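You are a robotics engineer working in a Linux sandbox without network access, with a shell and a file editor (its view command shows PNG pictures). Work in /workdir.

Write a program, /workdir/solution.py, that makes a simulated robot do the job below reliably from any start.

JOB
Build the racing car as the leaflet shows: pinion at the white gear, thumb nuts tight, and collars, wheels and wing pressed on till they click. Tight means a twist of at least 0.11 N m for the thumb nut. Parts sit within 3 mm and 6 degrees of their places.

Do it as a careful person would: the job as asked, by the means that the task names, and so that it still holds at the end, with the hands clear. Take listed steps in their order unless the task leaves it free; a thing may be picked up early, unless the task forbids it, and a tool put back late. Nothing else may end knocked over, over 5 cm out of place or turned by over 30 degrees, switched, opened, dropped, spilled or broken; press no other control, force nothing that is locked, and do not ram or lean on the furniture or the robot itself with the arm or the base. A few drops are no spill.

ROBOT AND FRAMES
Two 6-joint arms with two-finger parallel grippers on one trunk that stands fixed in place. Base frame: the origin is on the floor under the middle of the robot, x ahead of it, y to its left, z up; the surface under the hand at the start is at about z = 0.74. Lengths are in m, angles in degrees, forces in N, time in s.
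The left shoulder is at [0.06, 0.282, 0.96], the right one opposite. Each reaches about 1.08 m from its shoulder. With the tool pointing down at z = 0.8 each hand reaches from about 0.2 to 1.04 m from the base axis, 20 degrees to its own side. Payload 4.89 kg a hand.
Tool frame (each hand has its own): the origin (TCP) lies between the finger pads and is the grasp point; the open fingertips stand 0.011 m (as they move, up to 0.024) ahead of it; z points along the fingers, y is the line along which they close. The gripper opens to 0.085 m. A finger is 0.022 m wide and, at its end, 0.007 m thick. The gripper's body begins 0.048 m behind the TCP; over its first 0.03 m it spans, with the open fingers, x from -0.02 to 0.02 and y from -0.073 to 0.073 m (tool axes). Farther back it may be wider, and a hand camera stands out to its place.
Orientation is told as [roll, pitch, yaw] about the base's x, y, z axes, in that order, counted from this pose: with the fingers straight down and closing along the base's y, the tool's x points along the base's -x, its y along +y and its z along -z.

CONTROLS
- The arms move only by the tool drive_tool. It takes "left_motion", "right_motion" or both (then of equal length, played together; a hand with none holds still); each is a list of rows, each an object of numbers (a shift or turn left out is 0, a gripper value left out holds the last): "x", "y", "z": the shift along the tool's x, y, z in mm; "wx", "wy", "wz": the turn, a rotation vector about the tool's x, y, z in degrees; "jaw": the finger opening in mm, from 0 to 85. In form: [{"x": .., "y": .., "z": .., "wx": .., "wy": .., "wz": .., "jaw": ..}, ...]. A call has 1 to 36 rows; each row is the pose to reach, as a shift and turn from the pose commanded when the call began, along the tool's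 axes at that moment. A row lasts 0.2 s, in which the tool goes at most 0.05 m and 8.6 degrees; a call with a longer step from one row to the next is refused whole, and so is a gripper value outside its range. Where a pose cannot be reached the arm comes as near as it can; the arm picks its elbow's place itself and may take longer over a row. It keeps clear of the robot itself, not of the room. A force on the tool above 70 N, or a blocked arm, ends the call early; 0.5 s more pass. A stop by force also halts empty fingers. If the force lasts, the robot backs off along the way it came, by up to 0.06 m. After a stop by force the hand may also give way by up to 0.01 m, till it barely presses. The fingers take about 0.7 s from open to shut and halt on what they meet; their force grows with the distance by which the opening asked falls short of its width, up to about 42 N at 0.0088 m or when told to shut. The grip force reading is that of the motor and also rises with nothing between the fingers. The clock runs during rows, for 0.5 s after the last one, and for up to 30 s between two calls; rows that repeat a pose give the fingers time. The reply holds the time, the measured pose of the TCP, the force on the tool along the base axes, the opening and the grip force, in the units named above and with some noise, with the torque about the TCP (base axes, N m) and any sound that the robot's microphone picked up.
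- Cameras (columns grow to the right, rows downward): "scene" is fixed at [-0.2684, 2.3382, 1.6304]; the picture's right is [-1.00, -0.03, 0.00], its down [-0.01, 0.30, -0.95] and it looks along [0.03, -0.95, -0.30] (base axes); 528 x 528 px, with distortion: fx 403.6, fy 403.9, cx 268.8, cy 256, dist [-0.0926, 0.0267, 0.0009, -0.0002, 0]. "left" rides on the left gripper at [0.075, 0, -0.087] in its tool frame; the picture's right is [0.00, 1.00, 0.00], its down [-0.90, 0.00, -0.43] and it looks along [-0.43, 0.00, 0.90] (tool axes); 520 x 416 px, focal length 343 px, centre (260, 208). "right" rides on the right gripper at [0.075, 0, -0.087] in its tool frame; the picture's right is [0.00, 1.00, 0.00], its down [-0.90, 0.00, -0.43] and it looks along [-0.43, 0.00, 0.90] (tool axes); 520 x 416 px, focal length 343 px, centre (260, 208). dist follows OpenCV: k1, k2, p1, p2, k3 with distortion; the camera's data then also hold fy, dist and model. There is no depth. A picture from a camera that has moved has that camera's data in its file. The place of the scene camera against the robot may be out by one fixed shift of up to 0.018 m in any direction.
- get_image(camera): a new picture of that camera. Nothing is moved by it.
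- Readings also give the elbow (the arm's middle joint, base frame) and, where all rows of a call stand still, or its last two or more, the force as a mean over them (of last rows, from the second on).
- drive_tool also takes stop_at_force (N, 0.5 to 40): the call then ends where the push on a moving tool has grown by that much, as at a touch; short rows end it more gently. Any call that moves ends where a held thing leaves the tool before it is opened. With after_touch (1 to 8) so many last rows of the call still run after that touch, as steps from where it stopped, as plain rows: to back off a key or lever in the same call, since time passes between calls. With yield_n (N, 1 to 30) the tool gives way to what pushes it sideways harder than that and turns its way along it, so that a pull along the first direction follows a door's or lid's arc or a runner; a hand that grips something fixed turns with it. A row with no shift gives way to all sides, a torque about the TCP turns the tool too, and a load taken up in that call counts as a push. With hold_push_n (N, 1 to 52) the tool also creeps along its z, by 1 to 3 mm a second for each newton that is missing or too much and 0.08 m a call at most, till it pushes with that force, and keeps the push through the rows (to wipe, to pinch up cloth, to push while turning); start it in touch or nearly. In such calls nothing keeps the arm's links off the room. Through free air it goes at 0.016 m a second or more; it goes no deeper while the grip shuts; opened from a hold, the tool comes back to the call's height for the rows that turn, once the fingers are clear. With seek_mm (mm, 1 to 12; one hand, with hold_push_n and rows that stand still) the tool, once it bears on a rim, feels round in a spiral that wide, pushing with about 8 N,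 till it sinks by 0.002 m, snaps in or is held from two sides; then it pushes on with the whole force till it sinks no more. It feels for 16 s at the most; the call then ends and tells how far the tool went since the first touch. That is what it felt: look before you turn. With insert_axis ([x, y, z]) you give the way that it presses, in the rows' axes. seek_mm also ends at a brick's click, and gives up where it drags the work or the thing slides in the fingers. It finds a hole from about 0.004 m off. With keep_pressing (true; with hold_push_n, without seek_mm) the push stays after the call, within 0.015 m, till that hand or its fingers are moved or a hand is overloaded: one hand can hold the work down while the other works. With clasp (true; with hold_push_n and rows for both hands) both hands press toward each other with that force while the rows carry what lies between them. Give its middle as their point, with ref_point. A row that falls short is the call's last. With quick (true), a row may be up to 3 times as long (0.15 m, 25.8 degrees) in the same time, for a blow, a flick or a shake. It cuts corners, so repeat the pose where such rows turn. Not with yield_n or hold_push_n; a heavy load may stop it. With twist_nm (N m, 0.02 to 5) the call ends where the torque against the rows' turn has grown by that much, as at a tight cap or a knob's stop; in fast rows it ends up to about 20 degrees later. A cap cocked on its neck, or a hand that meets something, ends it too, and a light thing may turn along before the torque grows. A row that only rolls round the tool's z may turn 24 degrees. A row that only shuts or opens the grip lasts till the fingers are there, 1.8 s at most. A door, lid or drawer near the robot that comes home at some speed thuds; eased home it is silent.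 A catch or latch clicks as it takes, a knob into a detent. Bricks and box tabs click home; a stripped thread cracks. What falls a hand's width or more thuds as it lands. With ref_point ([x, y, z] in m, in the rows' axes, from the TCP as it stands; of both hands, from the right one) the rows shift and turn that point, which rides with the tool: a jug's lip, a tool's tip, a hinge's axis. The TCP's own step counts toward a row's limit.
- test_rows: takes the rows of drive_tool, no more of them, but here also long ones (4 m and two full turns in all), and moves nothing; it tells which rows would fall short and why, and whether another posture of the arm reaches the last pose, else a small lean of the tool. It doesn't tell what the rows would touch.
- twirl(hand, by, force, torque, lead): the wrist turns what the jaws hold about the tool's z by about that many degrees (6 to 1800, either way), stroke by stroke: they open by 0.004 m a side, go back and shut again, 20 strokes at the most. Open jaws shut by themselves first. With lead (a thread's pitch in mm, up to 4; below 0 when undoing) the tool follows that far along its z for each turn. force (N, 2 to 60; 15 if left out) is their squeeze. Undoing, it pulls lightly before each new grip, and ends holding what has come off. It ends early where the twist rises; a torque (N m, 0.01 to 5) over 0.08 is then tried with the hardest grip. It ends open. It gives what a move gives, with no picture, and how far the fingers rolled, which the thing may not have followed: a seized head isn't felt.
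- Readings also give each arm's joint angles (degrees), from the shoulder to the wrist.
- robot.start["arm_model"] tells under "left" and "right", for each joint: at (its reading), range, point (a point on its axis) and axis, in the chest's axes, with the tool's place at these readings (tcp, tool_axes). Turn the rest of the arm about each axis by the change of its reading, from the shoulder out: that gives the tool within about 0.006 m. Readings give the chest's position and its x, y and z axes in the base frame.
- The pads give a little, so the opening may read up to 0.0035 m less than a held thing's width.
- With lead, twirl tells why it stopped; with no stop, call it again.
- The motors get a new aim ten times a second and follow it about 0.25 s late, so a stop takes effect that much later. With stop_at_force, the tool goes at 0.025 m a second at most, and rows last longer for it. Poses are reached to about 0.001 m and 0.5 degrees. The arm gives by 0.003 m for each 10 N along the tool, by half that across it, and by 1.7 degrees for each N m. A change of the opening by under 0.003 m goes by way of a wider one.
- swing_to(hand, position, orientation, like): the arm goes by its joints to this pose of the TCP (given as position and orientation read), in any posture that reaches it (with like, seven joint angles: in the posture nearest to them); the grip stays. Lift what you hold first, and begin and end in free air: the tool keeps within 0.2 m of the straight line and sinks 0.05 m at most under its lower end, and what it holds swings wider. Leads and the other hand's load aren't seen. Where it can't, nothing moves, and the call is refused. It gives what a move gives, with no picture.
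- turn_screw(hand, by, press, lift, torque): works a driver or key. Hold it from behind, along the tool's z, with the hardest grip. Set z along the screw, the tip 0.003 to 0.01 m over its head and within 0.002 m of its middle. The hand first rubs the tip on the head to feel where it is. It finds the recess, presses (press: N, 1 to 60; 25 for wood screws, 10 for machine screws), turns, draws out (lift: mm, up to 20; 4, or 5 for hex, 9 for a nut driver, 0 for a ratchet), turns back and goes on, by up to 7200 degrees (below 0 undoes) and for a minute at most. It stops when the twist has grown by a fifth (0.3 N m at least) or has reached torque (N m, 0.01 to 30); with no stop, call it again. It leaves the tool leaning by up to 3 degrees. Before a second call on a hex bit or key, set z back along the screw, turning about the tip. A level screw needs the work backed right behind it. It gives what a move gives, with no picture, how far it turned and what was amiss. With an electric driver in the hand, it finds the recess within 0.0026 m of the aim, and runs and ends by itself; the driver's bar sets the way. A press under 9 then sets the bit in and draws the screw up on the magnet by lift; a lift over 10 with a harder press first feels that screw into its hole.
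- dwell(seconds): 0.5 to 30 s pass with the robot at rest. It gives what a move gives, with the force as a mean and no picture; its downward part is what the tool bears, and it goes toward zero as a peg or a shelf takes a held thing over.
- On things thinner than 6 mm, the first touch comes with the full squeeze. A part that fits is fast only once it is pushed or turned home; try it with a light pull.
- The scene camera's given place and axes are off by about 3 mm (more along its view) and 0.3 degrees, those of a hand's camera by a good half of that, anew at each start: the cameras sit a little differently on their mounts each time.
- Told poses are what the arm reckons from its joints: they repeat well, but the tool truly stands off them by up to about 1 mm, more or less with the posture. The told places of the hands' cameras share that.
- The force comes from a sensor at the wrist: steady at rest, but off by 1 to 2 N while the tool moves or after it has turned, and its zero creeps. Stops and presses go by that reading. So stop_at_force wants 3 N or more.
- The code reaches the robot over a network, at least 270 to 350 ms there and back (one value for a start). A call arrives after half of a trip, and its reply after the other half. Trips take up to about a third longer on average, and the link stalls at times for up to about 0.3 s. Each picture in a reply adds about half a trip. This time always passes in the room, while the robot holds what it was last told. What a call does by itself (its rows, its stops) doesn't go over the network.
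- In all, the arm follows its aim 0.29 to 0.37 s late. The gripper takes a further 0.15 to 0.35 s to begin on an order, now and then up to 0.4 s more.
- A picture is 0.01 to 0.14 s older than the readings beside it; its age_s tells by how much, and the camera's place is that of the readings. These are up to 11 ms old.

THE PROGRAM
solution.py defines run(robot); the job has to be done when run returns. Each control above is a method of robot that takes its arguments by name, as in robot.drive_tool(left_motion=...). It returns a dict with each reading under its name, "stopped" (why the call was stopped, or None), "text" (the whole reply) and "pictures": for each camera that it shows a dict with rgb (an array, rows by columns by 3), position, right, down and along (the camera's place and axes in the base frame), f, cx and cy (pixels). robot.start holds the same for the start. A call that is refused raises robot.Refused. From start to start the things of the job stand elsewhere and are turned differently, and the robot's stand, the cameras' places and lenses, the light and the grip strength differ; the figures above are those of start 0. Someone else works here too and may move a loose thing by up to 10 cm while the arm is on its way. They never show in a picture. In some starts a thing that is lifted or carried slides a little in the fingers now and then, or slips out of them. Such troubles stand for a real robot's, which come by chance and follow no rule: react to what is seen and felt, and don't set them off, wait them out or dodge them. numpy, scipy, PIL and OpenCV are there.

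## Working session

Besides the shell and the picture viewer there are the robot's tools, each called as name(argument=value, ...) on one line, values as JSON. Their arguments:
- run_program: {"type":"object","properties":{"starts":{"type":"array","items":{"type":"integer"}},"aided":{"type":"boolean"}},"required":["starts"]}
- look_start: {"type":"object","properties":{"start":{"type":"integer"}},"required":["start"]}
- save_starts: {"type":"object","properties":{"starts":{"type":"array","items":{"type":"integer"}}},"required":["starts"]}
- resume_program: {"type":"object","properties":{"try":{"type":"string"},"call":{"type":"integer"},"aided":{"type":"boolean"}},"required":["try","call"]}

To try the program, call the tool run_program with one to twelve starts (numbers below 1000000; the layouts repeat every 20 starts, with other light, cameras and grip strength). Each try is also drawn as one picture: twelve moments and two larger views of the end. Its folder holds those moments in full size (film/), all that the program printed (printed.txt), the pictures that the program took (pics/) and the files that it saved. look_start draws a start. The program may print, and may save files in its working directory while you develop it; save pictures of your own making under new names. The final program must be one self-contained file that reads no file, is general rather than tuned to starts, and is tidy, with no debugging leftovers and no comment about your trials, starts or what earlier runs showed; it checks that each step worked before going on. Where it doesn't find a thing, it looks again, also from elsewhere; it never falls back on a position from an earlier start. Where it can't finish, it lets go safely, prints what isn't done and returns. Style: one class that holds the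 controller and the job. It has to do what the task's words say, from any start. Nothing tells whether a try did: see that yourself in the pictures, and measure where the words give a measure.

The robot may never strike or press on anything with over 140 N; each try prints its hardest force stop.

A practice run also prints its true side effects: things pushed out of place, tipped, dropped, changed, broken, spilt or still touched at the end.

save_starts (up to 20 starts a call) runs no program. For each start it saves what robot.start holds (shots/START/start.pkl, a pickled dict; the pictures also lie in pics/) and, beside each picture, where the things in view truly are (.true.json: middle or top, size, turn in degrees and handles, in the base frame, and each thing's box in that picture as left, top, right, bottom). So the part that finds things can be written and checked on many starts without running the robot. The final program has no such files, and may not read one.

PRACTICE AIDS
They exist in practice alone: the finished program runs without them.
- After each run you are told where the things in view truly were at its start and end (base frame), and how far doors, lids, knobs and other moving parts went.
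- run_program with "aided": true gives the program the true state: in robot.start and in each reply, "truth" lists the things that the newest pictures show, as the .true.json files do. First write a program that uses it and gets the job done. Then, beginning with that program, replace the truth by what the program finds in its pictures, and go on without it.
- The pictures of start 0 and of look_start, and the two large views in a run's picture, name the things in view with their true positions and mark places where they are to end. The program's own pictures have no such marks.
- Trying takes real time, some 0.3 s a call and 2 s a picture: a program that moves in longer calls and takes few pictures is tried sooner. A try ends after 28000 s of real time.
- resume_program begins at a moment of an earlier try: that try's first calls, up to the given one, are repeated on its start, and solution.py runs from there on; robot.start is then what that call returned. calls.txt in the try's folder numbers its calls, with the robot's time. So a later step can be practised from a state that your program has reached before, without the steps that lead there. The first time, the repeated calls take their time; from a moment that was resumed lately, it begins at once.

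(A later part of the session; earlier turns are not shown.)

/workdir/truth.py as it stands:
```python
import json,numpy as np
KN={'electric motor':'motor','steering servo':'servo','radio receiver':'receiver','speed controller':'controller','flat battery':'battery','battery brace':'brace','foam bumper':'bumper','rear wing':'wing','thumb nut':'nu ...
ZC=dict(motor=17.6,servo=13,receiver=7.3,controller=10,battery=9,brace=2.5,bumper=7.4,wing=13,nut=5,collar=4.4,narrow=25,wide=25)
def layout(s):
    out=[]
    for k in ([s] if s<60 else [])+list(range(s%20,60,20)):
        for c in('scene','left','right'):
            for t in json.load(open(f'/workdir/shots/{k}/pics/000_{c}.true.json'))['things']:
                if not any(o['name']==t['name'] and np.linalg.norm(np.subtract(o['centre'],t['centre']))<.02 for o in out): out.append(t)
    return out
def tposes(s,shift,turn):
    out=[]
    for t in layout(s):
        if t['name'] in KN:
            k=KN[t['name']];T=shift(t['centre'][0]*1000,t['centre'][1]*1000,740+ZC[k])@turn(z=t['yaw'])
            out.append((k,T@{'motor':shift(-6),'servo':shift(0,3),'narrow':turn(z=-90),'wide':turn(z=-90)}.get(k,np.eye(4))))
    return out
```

View /workdir/runs/009_start0/film.png

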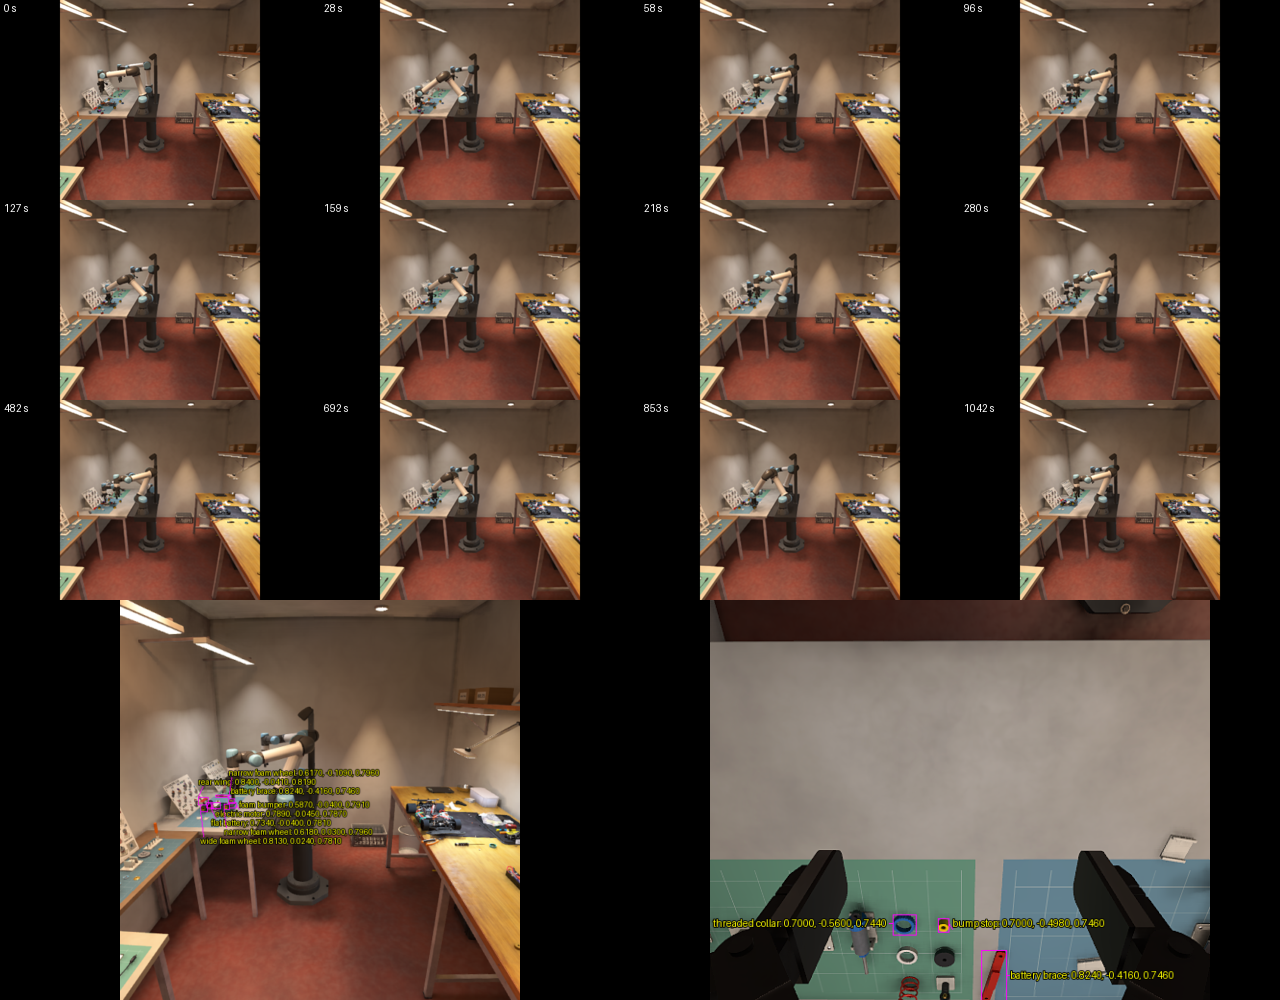

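```bash
cd /workdir && sed -n '136,$p' /tmp/p.txt | grep -v -E "sf: 8|w=85.2|  close" | sed -E 's/ g=[0-9.]+//; s/t=([0-9]+)\.[0-9]/\1/' | cut -c1-330 | head -190
```

```text
   #115 454 twirl r 0 {'hand': 'right', 'by': 720, 'force': 15, 'torque': 0.14, 'lead': 0.8} p=[54.8 26.3 49.7] F=[-0.1, 0.7, -0.2] w=26.4 {'stopped': 'the twist at the wrist rose to the torque asked for', 'fingers rolled': 710.0, 'strokes': 7}
  left -0.08
   TRUE nut [54.7 26.2 28.4] 123.0 0 [24.3 34.3] 
   #117 456 r 2  p=[54.8 26.3 49.7] F=[0.0, 0.5, -0.1] w=21.6 
   #118 458 r 6  p=[54.7 26.1 99.9] F=[-0.4, 0.5, -0.3] w=21.6 
  seated [-0.52  0.47  0.22 -0.24 -0.36  0.02] (0.56, 1.0)
   TRUE nut [54.7 26.2 28.4] 123.0 0 [24.3 34.3] 
== nut
   #122 465 r 5  p=[280.2 176.8  23.3] F=[-0.4, 0.0, 0.3] w=29.6 
   #124 469 r 2  p=[279.4 177.   -1.4] F=[-0.2, -0.3, 0.0] w=17.2 
   #125 471 r 4  p=[279.3 176.7  28.1] F=[-0.1, 0.1, -0.8] w=17.2 
   #126 475 r 16  p=[-55.3  27.1  66.9] F=[-0.3, -0.2, -0.3] w=17.2 
  inhand [-0.2 -0.1  0. ] [-0.01  0.04 -0.  ] (0.45, 0.55) car [725.57 -40.11 768.07] [-0.01  0.    0.35] (0.37, 0.25)
   #128 477 r 3 {sf: 5} p=[-55.2  25.1  62.4] F=[0.5, 0.0, -0.3] w=17.2 
   #129 481 r 22 {sf: 4} p=[-55.3  25.3  55.1] F=[0.2, 0.5, 0.9] w=17.2 {TOUCH14}
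  left 5.76
   TRUE nut [54.7 26.2 28.4] 123.0 0 [24.3 34.3] 
   TRUE nut [-55.3  25.1  33.4] -89.0 0 [29.3 39.3] 
   #131 535 twirl r 0 {'hand': 'right', 'by': 720, 'force': 15, 'torque': 0.14, 'lead': 0.8} p=[-55.4  25.5  53.2] F=[-0.3, -0.3, -0.2] w=26.4 {'fingers rolled': 720.0, 'strokes': 6}
  left 3.86
fingers rolled: 720.0
strokes: 6
   TRUE nut [-55.3  25.1  31.4] -89.0 0 [27.3 37.3] 
   #133 590 twirl r 0 {'hand': 'right', 'by': 720, 'force': 15, 'torque': 0.14, 'lead': 0.8} p=[-55.3  26.   52. ] F=[-0.1, -0.3, -0.5] w=26.4 {'fingers rolled': 720.0, 'strokes': 6}
  left 2.66
   TRUE nut [-55.3  26.1  29.4] -88.0 0 [25.3 35.3] 
   #135 652 twirl r 0 {'hand': 'right', 'by': 720, 'force': 15, 'torque': 0.14, 'lead': 0.8} p=[-54.9  26.   50.9] F=[-0.4, -0.5, -0.1] w=26.4 {'stopped': 'the twist at the wrist rose to the torque asked for', 'fingers rolled': 700.0, 'strokes': 7}
  left 1.56
   TRUE nut [-55.3  26.1  28.4] -86.0 0 [24.3 34.3] 
   #137 655 r 2  p=[-54.9  26.   50.8] F=[-0.5, -0.5, 0.0] w=21.6 
   #138 657 r 6  p=[-54.4  26.1 100.5] F=[-0.4, 0.3, -0.4] w=21.6 
  seated [-0.43  0.72  0.21 -0.17 -0.49  0.07] (0.54, 1.0)
   TRUE nut [54.7 27.2 28.4] 123.0 0 [24.3 34.3] 
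   TRUE nut [-55.3  26.1  28.4] -86.0 0 [24.3 34.3] 
== bumper
   #143 670 l 5  p=[-344.3  159.6   24.1] F=[-1.9, -0.1, 0.8] w=42.0 
   #145 674 l 2  p=[-344.3  159.8   -1.3] F=[0.1, 0.1, 0.4] w=28.0 
   #146 676 l 5  p=[-344.1  159.8   28.5] F=[0.4, 0.0, -0.7] w=28.0 
   #147 681 l 18  p=[  -0.4 -123.3   72.4] F=[-0.1, -1.3, -0.1] w=28.0 
  inhand [ 0.11 -0.04 -0.41] [-0.02 -0.68  0.2 ] (0.66, 0.77) car [726.04 -40.57 768.39] [-0.    0.    0.19] (0.44, 0.27)
   #149 683 l 3 {sf: 5} p=[   0.8 -121.2   67.2] F=[-1.0, 1.0, 0.1] w=28.0 
   #150 691 l 36 {sf: 4} p=[   0.9 -122.    38.6] F=[-0.3, -0.2, 0.1] w=28.0 
   #151 696 l 20 {sf: 4} p=[   1.2 -121.3   24.4] F=[0.2, 0.6, 2.9] w=28.0 
  left -2.32
   #152 698 l 2  p=[   1.3 -121.7   23.4] F=[0.5, 0.7, 0.5] w=32.8 
   #153 700 l 6  p=[   1.5 -121.4   73.6] F=[1.0, 0.4, -1.2] w=32.8 
  seated [-0.02  0.29 -0.16  0.02  0.02 -0.13] (0.62, 0.89)
   TRUE bumper [  -0.1 -121.8    6.4] -90.0 0 [-0.7 15.3] 
== collar
   #157 708 l 5  p=[-255.5  -27.2   23.4] F=[2.4, 1.0, -1.0] w=27.6 
   #159 712 l 2  p=[-255.5  -26.3   -2.5] F=[-0.4, -0.4, 0.4] w=14.0 
   #160 715 l 5  p=[-255.5  -27.5   27.8] F=[-0.9, 0.4, -0.1] w=14.0 
   #161 718 l 14  p=[  21.8 -120.9   72.6] F=[-0.4, 0.2, 0.5] w=14.0 
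  inhand [ 0.   -0.02 -0.01] [ 0.    0.09 -0.  ] (0.23, 0.55) car [725.93 -41.23 768.28] [ 0.   -0.   -0.01] (0.43, 0.21)
   #163 721 l 3 {sf: 5} p=[  23.4 -121.9   66.8] F=[-0.1, -0.4, -0.8] w=14.0 
   #164 729 l 36 {sf: 4} p=[  22.9 -121.3   39.8] F=[0.2, -0.2, 3.1] w=14.0 {'heard': 'snap'}
   #165 730 l 2 {sf: 4} p=[  22.8 -122.    37.7] F=[2.3, 0.2, 2.0] w=14.0 
  left -3.26
   TRUE collar [  22.9 -122.8   17.4] 112.0 0 [13.3 22.3] 
   #167 733 l 8 {'hold_push_n': 10, } p=[  22.9 -122.9   27.1] F=[-1.5, 0.9, 2.7] w=14.0 {'heard': 'pop'}
  push 10 left -13.86
   #168 736 l 8 {'hold_push_n': 20, } p=[  23.2 -123.5   18.7] F=[-6.7, 3.5, 19.5] w=14.0 
  push 20 left -22.26
   #169 739 l 8 {'hold_push_n': 30, } p=[  23.4 -123.4   18.6] F=[-9.1, 3.0, 30.8] w=14.0 
  push 30 left -22.36
   #170 741 l 8 {'hold_push_n': 45, } p=[  23.7 -123.2   18.3] F=[-12.1, 5.4, 46.7] w=14.0 
  push 45 left -22.66
   #171 745 l 2  p=[  23.3 -123.2   20.1] F=[1.7, 0.5, 1.9] w=18.8 
   #172 747 l 6  p=[  22.9 -122.9   46.9] F=[-0.3, 0.5, -0.4] w=18.8 
  seated [ 1.32  0.69  0.61 -1.07 -0.5   0.02] (0.34, 0.77)
   TRUE collar [  22.9 -121.8   20.4] 119.0 0 [17.3 26.3] 
== collar
   #177 758 r 5  p=[321.6 -56.3  22.7] F=[-1.0, -0.3, 0.9] w=27.6 
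   #179 763 r 2  p=[321.8 -56.7  -2.8] F=[-0.4, 0.1, 0.4] w=14.0 
   #180 765 r 5  p=[320.5 -56.6  27.6] F=[0.1, 0.2, -0.4] w=14.0 
   #181 769 r 15  p=[ -21.9 -120.9   73. ] F=[0.2, 0.2, -1.2] w=14.0 
  inhand [-0.49  0.01 -0.05] [ 0.    0.07 -0.  ] (0.17, 0.54) car [726.07 -39.63 768.14] [0.   0.01 0.47] (0.43, 0.22)
   #183 771 r 4 {sf: 5} p=[ -20.9 -122.2   67.2] F=[-0.1, -0.4, 0.1] w=14.0 
   #184 780 r 36 {sf: 4} p=[ -20.8 -122.2   40.4] F=[1.2, -0.1, 1.9] w=14.0 {TOUCH36, 'heard': 'snap'}
  left -0.38
   TRUE collar [  23.9 -121.8   20.4] 119.0 0 [16.3 25.3] 
   TRUE collar [ -20.1 -121.9   19.4] -134.0 0 [15.3 24.3] 
   #186 783 r 8 {'hold_push_n': 10, } p=[ -21.  -123.6   29.9] F=[-0.4, 0.2, 4.6] w=14.0 
  push 10 left -10.88
   #187 786 r 8 {'hold_push_n': 20, } p=[ -21.6 -124.2   19.3] F=[-7.4, -0.4, 21.0] w=14.0 {'heard': 'pop'}
  push 20 left -21.48
   #188 788 r 8 {'hold_push_n': 30, } p=[ -21.7 -124.    19.1] F=[-9.6, -1.6, 29.5] w=14.0 
  push 30 left -21.68
   #189 791 r 8 {'hold_push_n': 45, } p=[ -22.  -123.7   18.9] F=[-13.5, -3.5, 44.8] w=14.0 
  push 45 left -21.88
   #190 794 r 2  p=[ -21.9 -124.1   20.1] F=[0.2, 0.0, 2.4] w=18.8 
   #191 796 r 6  p=[ -21.  -122.9   49. ] F=[0.5, 0.3, -0.8] w=18.8 
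  seated [-0.37  1.12  0.46 -0.59 -0.07  0.04] (0.29, 0.74)
   TRUE collar [  22.9 -121.8   20.4] 118.0 0 [17.3 26.3] 
   TRUE collar [ -21.1 -121.9   20.4] -139.0 0 [17.3 26.3] 
== narrow
   #193 800 r 12  p=[ 130.6 -164.8   81.5] F=[0.0, 0.0, -1.3] w=84.8 
   #195 803 r 5  p=[ 131.3 -164.7   35.2] F=[0.3, 0.2, -1.1] w=58.0 
   #197 808 r 2  p=[ 131.1 -165.4   11.2] F=[0.2, 0.1, -0.3] w=43.6 
   #198 810 r 4  p=[ 130.9 -164.4   39.9] F=[0.1, 0.0, -0.8] w=43.6 
   #199 812 r 9  p=[ 91.7 -91.1  29.4] F=[-0.1, -0.5, -0.3] w=43.6 
  inhand [ 0.08  0.   -0.05] [-0.    0.11 -0.06] (0.63, 0.71) car [726.58 -40.82 768.37] [ 0.   -0.    0.03] (0.24, 0.14)
   #201 815 r 3 {sf: 5} p=[ 86.5 -90.3  29.6] F=[0.3, 0.0, -0.1] w=43.6 
   #202 821 r 26 {sf: 4} p=[ 68.4 -90.7  29.7] F=[1.3, -0.7, 1.6] w=43.6 {TOUCH26, 'heard': 'snap'}
  left -1.64
   TRUE narrow [-171.1 -164.    -3.6] -151.0 90 [-24.7  19.3] 
   TRUE narrow [ 68.8 -90.8  14.4] 0.0 90 [-6.7 37.3] 
   #204 824 r 8 {'hold_push_n': 10, } p=[ 68.2 -91.4  29.6] F=[0.6, -11.3, 1.7] w=43.6 
  push 10 left -1.84
   #205 826 r 8 {'hold_push_n': 20, } p=[ 67.4 -91.3  29.8] F=[-3.8, -19.1, 2.7] w=43.6 
  push 20 left -2.64
   #206 829 r 8 {'hold_push_n': 30, } p=[ 67.1 -91.3  29.7] F=[-4.0, -27.9, 3.0] w=43.6 
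  push 30 left -2.94
   #207 832 r 8 {'hold_push_n': 45, } p=[ 66.7 -91.5  29.4] F=[-5.6, -44.8, 4.7] w=43.6 
  push 45 left -3.34
   #208 834 r 2  p=[ 67.  -91.5  29.4] F=[0.1, 0.1, -0.2] w=48.8 
   #209 837 r 6  p=[ 50.9 -91.2  79.9] F=[0.2, 0.1, -0.7] w=48.8 
  seated [-1.85 -0.56  0.34  0.02  0.64 -0.49] (0.74, 1.0)
   TRUE narrow [-171.1 -164.    -3.6] -151.0 90 [-24.7  19.3] 
   TRUE narrow [ 67.8 -91.8  14.4] -1.0 90 [-6.7 37.3] 
== narrow
   #214 848 l 5  p=[-171.8 -163.8   35.6] F=[-0.5, -1.0, 0.1] w=58.4 
   #216 853 l 2  p=[-171.8 -163.3   10.6] F=[0.2, 0.1, -0.1] w=43.6 
   #217 855 l 5  p=[-171.2 -164.6   40.8] F=[-0.6, -0.3, -0.8] w=43.6 
   #218 858 l 11  p=[-91.4 -91.   28.9] F=[-0.2, -0.7, 0.1] w=43.6 
  inhand [0.12 0.02 0.05] [ 0.   -0.14  0.15] (0.62, 0.71) car [725.82 -40.47 768.43] [ 0.   -0.   -0.22] (0.27, 0.14)
   #220 860 l 3 {sf: 5} p=[-86.3 -90.8  28.8] F=[0.1, 0.2, -0.7] w=43.6 
   #221 866 l 26 {sf: 4} p=[-68.5 -91.3  29.3] F=[-0.1, 0.8, 0.6] w=43.6 {TOUCH26, 'heard': 'snap'}
  left -0.99
   TRUE narrow [-68.2 -90.9  14.4] 180.0 90 [-6.7 37.3] 
   TRUE narrow [ 69.8 -90.8  14.4] 0.0 90 [-6.7 37.3] 
   #223 869 l 8 {'hold_push_n': 10, } p=[-68.  -91.6  29.3] F=[-1.8, 8.8, 0.8] w=43.6 
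  push 10 left -1.49
   #224 872 l 8 {'hold_push_n': 20, } p=[-68.  -91.4  29.1] F=[-2.7, 17.7, 2.1] w=43.6 
  push 20 left -1.49
   #225 875 l 8 {'hold_push_n': 30, } p=[-67.7 -91.4  29.1] F=[-5.3, 28.9, 3.6] w=43.6 
  push 30 left -1.79
   #226 877 l 8 {'hold_push_n': 45, } p=[-67.  -91.5  29.1] F=[-8.2, 47.3, 5.6] w=43.6 
  push 45 left -2.49
   #227 880 l 2  p=[-67.3 -91.5  29. ] F=[0.1, -1.0, 0.5] w=48.8 
   #228 882 l 6  p=[-52.1 -91.3  79.2] F=[1.2, -0.5, -0.6] w=48.8 
  seated [-1.27  0.63 -0.11  0.01 -0.22  0.48] (0.72, 1.0)
   TRUE narrow [-68.2 -91.9  14.4] -179.0 90 [-6.7 37.3] 
   TRUE narrow [ 70.8 -89.8  14.4] 1.0 90 [-6.7 37.3] 
== wide
   #233 894 r 5  p=[210.6  70.7  36.4] F=[0.3, -0.1, -0.2] w=58.4 
   #235 899 r 2  p=[209.6  71.7   9.8] F=[0.6, 0.6, -0.1] w=43.2 
   #236 901 r 5  p=[209.7  70.8  40.8] F=[0.1, 0.2, -0.3] w=43.2 
   #237 904 r 10  p=[ 86.8 104.6  29. ] F=[-0.8, 0.1, 0.1] w=43.2 
  inhand [ 0.39 -0.06 -0.29] [0.   0.37 0.04] (0.61, 0.74) car [725.94 -40.06 768.73] [ 0.01 -0.    0.31] (0.22, 0.10)
   #239 906 r 3 {sf: 5} p=[ 81.5 105.8  29. ] F=[0.4, 0.1, -0.6] w=43.2 
   #240 912 r 27 {sf: 4} p=[ 63.  105.7  28.4] F=[0.0, -1.1, 0.1] w=43.2 {TOUCH27, 'heard': 'snap'}
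  left -0.96
   TRUE wide [-192.3   77.    -3.6] -161.0 90 [-24.7  19.3] 
   TRUE wide [ 63.7 105.2  14.4] 1.0 90 [-6.7 37.3] 
   #242 916 r 8 {'hold_push_n': 10, } p=[ 62.7 105.8  28.4] F=[-1.7, -10.1, 0.8] w=43.2 
  push 10 left -1.26
   #243 918 r 8 {'hold_push_n': 20, } p=[ 62.6 105.8  28.5] F=[-3.0, -19.7, 1.6] w=43.2 
  push 20 left -1.36
   #244 921 r 8 {'hold_push_n': 30, } p=[ 62.3 105.6  28.6] F=[-5.2, -31.1, 2.5] w=43.6 
  push 30 left -1.66
   #245 924 r 8 {'hold_push_n': 45, } p=[ 62.  105.7  28.7] F=[-8.7, -45.9, 2.8] w=43.6 
  push 45 left -1.96
   #246 926 r 2  p=[ 62.3 105.5  28.5] F=[-0.2, -0.3, 0.3] w=48.8 
   #247 928 r 6  p=[ 43.3 105.1  78.7] F=[0.2, 0.1, -0.3] w=48.8 
  seated [-1.7   0.58  0.52 -0.03 -0.28  0.74] (0.77, 1.0)
   TRUE wide [-192.3   77.    -3.6] -161.0 90 [-24.7  19.3] 
   TRUE wide [ 63.7 105.2  14.4] 1.0 90 [-6.7 37.3] 
== wide
   #252 940 l 5  p=[-192.8   77.    35.5] F=[0.6, -0.6, -0.3] w=58.4 
   #254 945 l 2  p=[-192.5   77.2   11.1] F=[-0.1, 0.3, 0.2] w=43.6 
   #255 947 l 4  p=[-191.6   77.2   40.1] F=[-0.1, -0.7, 0.0] w=43.6 
   #256 950 l 9  p=[-87.3 105.1  29.1] F=[-0.8, 0.2, 0.1] w=43.6 
  inhand [0.18 0.01 0.12] [ 0.   -0.16  0.11] (0.69, 0.75) car [725.77 -39.67 768.46] [-0.  -0.   0.2] (0.26, 0.12)
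   #258 952 l 3 {sf: 5} p=[-82.5 105.4  29.4] F=[-0.2, 0.6, -0.3] w=43.6 
   #259 958 l 26 {sf: 4} p=[-64.4 105.1  29.3] F=[1.3, 1.3, -0.2] w=43.6 {TOUCH26, 'heard': 'snap'}
  left -1.29
   TRUE wide [-64.3 105.1  14.4] 180.0 90 [-6.7 37.3] 
   TRUE wide [ 65.7 104.2  14.4] 0.0 90 [-6.7 37.3] 
   #261 961 l 8 {'hold_push_n': 10, } p=[-64.1 105.5  29.4] F=[-0.1, 10.0, 0.6] w=43.6 
  push 10 left -1.59
   #262 964 l 8 {'hold_push_n': 20, } p=[-63.9 105.5  29.5] F=[-2.2, 19.6, 1.8] w=43.6 
  push 20 left -1.79
   #263 967 l 8 {'hold_push_n': 30, } p=[-63.4 105.6  29.6] F=[-5.1, 29.0, 3.0] w=43.6 
  push 30 left -2.3
   #264 969 l 8 {'hold_push_n': 45, } p=[-63.  105.8  29.5] F=[-8.3, 44.0, 5.2] w=43.6 
  push 45 left -2.7
   #265 972 l 2  p=[-63.2 105.6  29.5] F=[0.4, -0.3, -0.4] w=48.8 
   #266 974 l 6  p=[-44.9 105.1  79.4] F=[0.6, -0.2, -0.7] w=48.8 
  seated [-1.06 -0.32 -0.03 -0.01 -0.29 -0.72] (0.80, 1.0)
```

```bash
cd /workdir && ls && wc -l src/*.py dev*.py dv.py && cat src/a_geo.py src/b_models.py
```

```text
ba.py
base.py
col.py
dev1.py
dev_base.py
dv.py
fit_ch.py
fit_f.py
fit_p.py
mont.py
mounts.npy
old
pics
runs
shots
solution.py
src
start0
t1.py
t2.py
t3.py
t4.py
t5.py
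truth.py
u.py
v
whites.pkl
  197 src/a_geo.py
  124 src/b_models.py
  314 src/c_vision.py
  199 src/d_plan.py
   77 src/e_job.py
   72 dev1.py
   26 dev_base.py
   46 dv.py
 1055 total
"""Builds the 1:12 racing car of the leaflet with two arms and their hand cameras.

Lengths are in mm and angles in degrees.  A pose is a 4 x 4 matrix.  The car's frame has
its origin on top of the chassis plate, x towards the white gear, y to the rear, z up.
"""
import functools
import itertools
from types import SimpleNamespace

import cv2
import numpy as np
from scipy.spatial import ConvexHull
from scipy.spatial.transform import Rotation

HANDS = ("left", "right")
EX, EY, EZ = np.eye(3)


# ---------------------------------------------------------------- poses

def shift(x=0.0, y=0.0, z=0.0):
    pose = np.eye(4)
    pose[:3, 3] = x, y, z
    return pose


def turn(x=0.0, y=0.0, z=0.0):
    """The turn by the rotation vector (x, y, z)."""
    pose = np.eye(4)
    pose[:3, :3] = cv2.Rodrigues(np.radians([x, y, z]))[0]
    return pose


def inverse(pose):
    out = np.eye(4)
    out[:3, :3] = pose[:3, :3].T
    out[:3, 3] = -pose[:3, 3] @ pose[:3, :3]
    return out


def apply(pose, points):
    return points @ pose[:3, :3].T + pose[:3, 3]


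def rotation_vector(pose):
    return Rotation.from_matrix(pose[:3, :3]).as_rotvec(degrees=True)


def gap(a, b):
    """Distance and angle between two poses."""
    cosine = (np.sum(a[:3, :3] * b[:3, :3]) - 1) / 2
    return np.linalg.norm(a[:3, 3] - b[:3, 3]), np.degrees(np.arccos(np.clip(cosine, -1, 1)))


def between(a, b, step, swing):
    """Evenly spaced poses after a, up to and including b."""
    length, angle = gap(a, b)
    count = int(np.ceil(max(length / step, angle / swing, 1)))
    move = inverse(a) @ b
    vector = rotation_vector(move)
    return [a @ shift(*(move[:3, 3] * k / count)) @ turn(*(vector * k / count))
            for k in range(1, count + 1)]


def heading(vector):
    return np.degrees(np.arctan2(vector[1], vector[0]))


# ---------------------------------------------------------------- solid models

def box(xs, ys, zs, colour):
    return np.array(list(itertools.product(xs, ys, zs)), float), colour


def prism(outline, axis, ends, colour):
    """A convex outline in the two other axes, drawn out along one axis."""
    return np.vstack([np.insert(np.array(outline, float), axis, end, 1) for end in ends]), colour


def lathe(centre, axis, profile, colour):
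    """A convex body of revolution; the profile lists (place along the axis, radius)."""
    sides = 32 if max(radius for _, radius in profile) > 5 else 16
    angles = np.arange(sides) * 2 * np.pi / sides
    circle = np.c_[np.cos(angles), np.sin(angles)] * (1 + 1.6 / sides ** 2)
    return np.vstack([np.insert(centre + radius * circle, axis, at, 1)
                      for at, radius in profile]), colour


def rod(centre, radius, axis, ends, colour):
    return lathe(centre, axis, [(end, radius) for end in ends], colour)


def rounded(half_x, half_y, radius):
    return [((half_x - radius + radius * np.cos(a)) * sx, (half_y - radius + radius * np.sin(a)) * sy)
            for a in np.linspace(0, np.pi / 2, 5) for sx in (-1, 1) for sy in (-1, 1)]


def mirrored(*solids, axis=0):
    flip = 1 - 2 * np.eye(3)[axis]
    return [(points * side, colour) for points, colour in solids for side in (1, flip)]


def make_shape(*solids, spacing=2.0):
    """A union of coloured convex solids, with samples of its edges and of its skin."""
    hulls = [ConvexHull(points) for points, _ in solids]
    planes = [np.unique(hull.equations.round(5), axis=0) for hull in hulls]
    shape = SimpleNamespace(solids=[points for points, _ in solids],
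                            colours=np.array([colour for _, colour in solids]),
                            planes=np.vstack(planes).astype(np.float32),
                            first_plane=np.cumsum([0] + [len(p) for p in planes[:-1]]))
    shape.corners = np.vstack(shape.solids)
    shape.radius = np.linalg.norm(shape.corners, axis=1).max()
    sample_edges(shape, hulls, spacing)
    sample_skin(shape, hulls, spacing * 1.5)
    shape.points = np.vstack([shape.skin, shape.edge[shape.edge_sharp], shape.corners])
    return shape


def sample_edges(shape, hulls, spacing):
    rows = []
    for index, hull in enumerate(hulls):
        for face, corner in itertools.product(range(len(hull.simplices)), range(3)):
            other = hull.neighbors[face, corner]
            normals = hull.equations[[face, other], :3]
            if other < face or normals[0] @ normals[1] > 0.9999:
                continue
            a, b = hull.points[np.delete(hull.simplices[face], corner)]
            length = np.linalg.norm(b - a)
            count = max(1, int(length / spacing))
            rows += [[*(a + (b - a) * (k + 0.5) / count), *((b - a) / length), *normals.ravel(), index]
                     for k in range(count)]
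    rows = np.array(rows)
    alike = shape.colours[rows[:, 12].astype(int), None] == shape.colours
    across = 0.2 * (rows[:, 6:9] - rows[:, 9:12])
    flush = np.minimum(depths(shape, rows[:, :3] + across), depths(shape, rows[:, :3] - across)) < -0.02
    rows = rows[~(flush & alike).any(1)]
    shape.edge, shape.edge_along, shape.side_a, shape.side_b = np.split(rows[:, :12], 4, axis=1)
    shape.edge_sharp = np.sum(shape.side_a * shape.side_b, 1) < 0.6


def sample_skin(shape, hulls, spacing):
    faces = np.vstack([hull.points[hull.simplices] for hull in hulls])
    normals = np.vstack([hull.equations[:, :3] for hull in hulls])
    owner = np.repeat(np.arange(len(hulls)), [len(hull.simplices) for hull in hulls])
    sides = faces[:, 1:] - faces[:, :1]
    area = np.cumsum(np.linalg.norm(np.cross(sides[:, 0], sides[:, 1]), axis=1) / 2)
    chosen = np.searchsorted(area, np.arange(0.5, area[-1] / spacing ** 2) * spacing ** 2)
    mix = np.arange(len(chosen))[:, None] * [0.7549, 0.5698] % 1
    mix = np.where(mix.sum(1, keepdims=True) > 1, 1 - mix, mix)
    points = faces[chosen, 0] + np.einsum("nk,nkd->nd", mix, sides[chosen])
    outside = distance(shape, points + 0.03 * normals[chosen]) > 0
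    shape.skin, shape.skin_normal = points[outside], normals[chosen][outside]
    shape.skin_colour = shape.colours[owner[chosen][outside]]


def depths(shape, points):
    """For each point and solid, how far the point lies outside the solid's faces."""
    heights = points.astype(np.float32) @ shape.planes[:, :3].T + shape.planes[:, 3]
    return np.maximum.reduceat(heights, shape.first_plane, axis=1)


def distance(shape, points):
    return depths(shape, points).min(1)


def hides(shape, points, eye, grow=-0.04):
    """Which points the shape, grown by so much, hides from the eye."""
    normals, offsets = shape.planes[:, :3], shape.planes[:, 3] - np.float32(grow)
    near = points.astype(np.float32) @ normals.T + offsets
    slope = near - (normals @ eye.astype(np.float32) + offsets)
    cut = near / np.where(np.abs(slope) < 1e-6, np.float32(1e-6), slope)
    enter = np.maximum.reduceat(np.where(slope > -1e-6, cut, 0), shape.first_plane, axis=1)
    leave = np.minimum.reduceat(np.where(slope > -1e-6, 1, cut), shape.first_plane, axis=1)
    return (np.maximum(enter, 0) < np.minimum(leave, 1)).any(1)


def thinned(index, most):
    return index if len(index) <= most else index[np.linspace(0, len(index) - 1, most).astype(int)]


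def edges_seen(shape, eye, most):
    """Indices of edge samples that show from the eye, and which of them are outline."""
    sight = eye - shape.edge
    front_a, front_b = (np.einsum("nd,nd->n", sight, side) > 0 for side in (shape.side_a, shape.side_b))
    outline = front_a != front_b
    index = thinned(np.flatnonzero(outline | (front_a & shape.edge_sharp)), most)
    index = index[~hides(shape, shape.edge[index], eye)]
    return index, outline[index]


def skin_seen(shape, eye, most):
    sight = eye - shape.skin
    facing = np.einsum("nd,nd->n", sight, shape.skin_normal) > 0.3 * np.linalg.norm(sight, axis=1)
    index = thinned(np.flatnonzero(facing & (shape.skin_colour != ANY)), most)
    return index[~hides(shape, shape.skin[index], eye)]


# ---------------------------------------------------------------- the kit

(BLACK, GREY, WHITE, RED, ORANGE, BRASS, YELLOW, GREEN, CYAN, BLUE, PURPLE,
 BENCH, BLUE_MAT, GREEN_MAT, ANY) = range(15)

TABLE_Z = 740.0
PLATE_Z = 767.7


def rim(x, y, half_x, half_y, wall, height, colour):
    xs, ys = (x - half_x - wall, x + half_x + wall), (y - half_y - wall, y + half_y + wall)
    return [box((xs[0], xs[0] + wall), ys, (0, height), colour),
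            box((xs[1] - wall, xs[1]), ys, (0, height), colour),
            box(xs, (ys[0], ys[0] + wall), (0, height), colour),
            box(xs, (ys[1] - wall, ys[1]), (0, height), colour)]


def both_sides(outline, middle=0.0):
    return [(middle + side * a, b) for a, b in outline for side in (-1, 1)]


CHASSIS = make_shape(
    prism(both_sides([(30, -79.7), (42, -65.8), (42, 120), (14, 136)]), 2, (-2.2, 0), GREY),
    box((-30, 30), (-136, -70), (-2.2, 0), GREY),
    box((-62, 62), (0, 52), (-2.2, 0), GREY),
    *rim(0, -60, 18.8, 8.8, 2.2, 6.3, ORANGE),
    *rim(-20.8, -24, 13.8, 10.8, 2.0, 3.5, GREY),
    *rim(20.8, -24, 16.8, 14.8, 2.0, 3.5, GREY),
    *mirrored(
        box((47.3, 50.5), (14.3, 37.7), (0, 5.2), ORANGE),
        box((22, 40), (50.2, 52), (0, 5.2), ORANGE),
        box((22, 40), (0, 1.8), (0, 5.2), ORANGE),
        box((25.5, 28.5), (68, 86), (0, 10.6), ORANGE),
        prism(both_sides([(13.7, 0), (13.7, 12), (11.2, 21.9), (5, 25.4)], 105), 0, (40, 45), ORANGE),
        rod((55, 26), 2.4, 2, (0, 32.7), ANY),
        lathe((22, -122), 2, [(0, 3), (36.6, 3), (37.6, 2.2)], WHITE),
        prism([(14, -103), (14, -79), (53, -87), (53, -95)], 2, (0, 4), BLACK),
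        prism([(20, 4), (26, 4), (49, 16), (49, 22), (20, 7)], 1, (-94.5, -87.5), BLACK),
        box((48, 55.5), (-95.8, -86.2), (3, 21.7), BLACK),
        rod((51.5, -91), 2.3, 2, (21.7, 29), ANY),
        rod((-91, 15), 2.6, 0, (55.5, 70.7), ANY),
        rod((105, 15), 2.6, 0, (45, 60), ANY)),
    *[prism([(80 + side * y, z) for y, z in [(7, 0), (7, 2), (20, 12.2), (20, 0)]], 0, (-21, 21), ORANGE)
      for side in (-1, 1)],
    box((-21, 21), (71, 89), (0, 2), ORANGE),
    rod((105, 15), 3, 0, (-40, 40), BLACK),
    rod((105, 15), 17.8, 0, (29.4, 35.6), WHITE),
    box((-6.7, 6.7), (121.7, 134.7), (0, 42), BLACK),
    box((-4, 4), (124.2, 132.2), (42, 52.2), ANY),
    spacing=3.0)

STAND = make_shape(box((-62, 62), (-29, 81), (-28, -24), WHITE), box((-52, 52), (-11, 63), (-24, 6), WHITE),
              spacing=8.0)


LEAFLET = make_shape(prism([(168, -28), (325, 244), (355, 244), (390, -28)], 0, (-228, 228), WHITE), spacing=12.0)


def wheel_shape(half):
    return make_shape(lathe((0, 0), 0, [(-half, 20.4), (1.5 - half, 21.9), (half - 1.5, 21.9), (half, 20.4)], BLACK),
                 rod((0, 0), 17.6, 0, (-half - 0.1, half + 0.1), YELLOW))


SHAPES = dict(
    motor=make_shape(*mirrored(rod((0, 0), 17.6, 0, (17.5, 24), BLACK)),
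                rod((0, 0), 17.6, 0, (-17.5, 17.5), PURPLE),
                rod((0, 0), 6.7, 0, (29.4, 35.4), BRASS)),
    controller=make_shape(prism(rounded(16, 14, 1.5), 2, (-10, 3), BLUE),
                     prism(rounded(12.5, 12.5, 2), 2, (3, 10.2), BLACK), spacing=1.5),
    receiver=make_shape(prism(rounded(12.9, 9.9, 1.5), 2, (-7.3, 7.3), GREEN),
                   *[box((x - 1.9, x + 1.9), (4.6, 8.4), (7, 7.4), BLACK) for x in (-7.5, -2.5, 2.5, 7.5)],
                   spacing=1.5),
    servo=make_shape(box((-17.6, 17.6), (-7.6, 7.6), (-13, -5.6), BLACK),
                box((-17.6, 17.6), (-7.6, 7.6), (-5.6, 6), RED),
                box((-17.6, 17.6), (-7.6, 7.6), (6, 12.9), BLACK),
                prism(np.add(rounded(4, 9.1, 3.5), (8.8, -4.8)), 2, (15.3, 17.5), WHITE), spacing=1.5),
    battery=make_shape(prism(rounded(46.6, 23.6, 2.5), 2, (-9, 9), WHITE)),
    brace=make_shape(prism(rounded(64, 8, 5.2), 2, (-2.5, 2.3), RED),
                prism(rounded(21.9, 6.9, 2.5), 2, (2.3, 8.5), RED),
                *mirrored(rod((55, 0), 3, 2, (-2.6, 2.4), ANY))),
    nut=make_shape(rod((0, 0), 8.15, 2, (-5, 5), BRASS), rod((0, 0), 2.6, 2, (-5.1, 5.1), ANY), spacing=1.0),
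    bumper=make_shape(prism(rounded(48, 14, 8), 2, (-7.4, 7.4), GREY),
                 *mirrored(rod((22, 0), 3.5, 2, (-7.5, 7.5), BLACK))),
    collar=make_shape(rod((0, 0), 6.9, 2, (-4.4, 4.4), CYAN), rod((0, 0), 3.6, 2, (-4.5, 4.5), ANY), spacing=1.0),
    narrow=wheel_shape(12.9),
    wide=wheel_shape(18.9),
    wing=make_shape(*mirrored(prism([(-17.3, -13), (17.3, -13), (17.3, 13), (13, 13), (-17.3, 7.2)], 0, (55, 57), WHITE)),
               prism([(-16, 3.5), (-16, 1.5), (3, 3), (3, 5)], 0, (-55, 55), RED),
               prism([(14.6, 10.9), (14.6, 8.9), (3, 3), (3, 5)], 0, (-55, 55), RED)),
)


# ---------------------------------------------------------------- the robot

OPEN = 85
CAMERA = shift(75, 0, -87) @ turn(y=-25.48) @ turn(z=90)


def tip_depth(jaw):
    """How far the fingertips stand ahead of the TCP at this opening."""
    return np.sqrt(57.2 ** 2 - (jaw / 2 - 6) ** 2) - 32.7


def finger_solids(inner, tip):
    pad = [(x, z + tip - 20) for x, z in rounded(10.9, 20, 4.6) if z > 0] + both_sides([(11.05, tip - 37.5)])
    back = np.add([(5, -6), (11.7, -6), (13.7, -11), (13.7, -36), (5, -36)], (inner, tip))
    return mirrored(prism(pad, 1, (inner, inner + 6.7), BLACK), prism(back, 0, (-6.65, 6.65), BLACK), axis=1)


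@functools.lru_cache(maxsize=None)
def gripper_shape(jaw):
    inner, tip = jaw / 2, tip_depth(jaw)
    linkage = [(inner + 1, tip - 37), (inner + 14, tip - 37), (inner + 32, tip - 48), (62 + 0.13 * jaw, -78),
               (50, -100), (12, -100), (inner, tip - 52)]
    return make_shape(*finger_solids(inner, tip),
                      *mirrored(prism(linkage, 0, (-13.5, 13.5), BLACK), axis=1),
                      box((-20, 20), (-inner - 14, inner + 14), (-80, tip - 50), BLACK),
                      prism(rounded(40, 44, 30), 2, (-300, -76), BLACK),
                      box((-56, 97), (-24, 24), (-122, -85), BLACK), spacing=8.0)


OPEN_FINGERS = make_shape(*finger_solids(42.86, 11.43), spacing=1.5)
```

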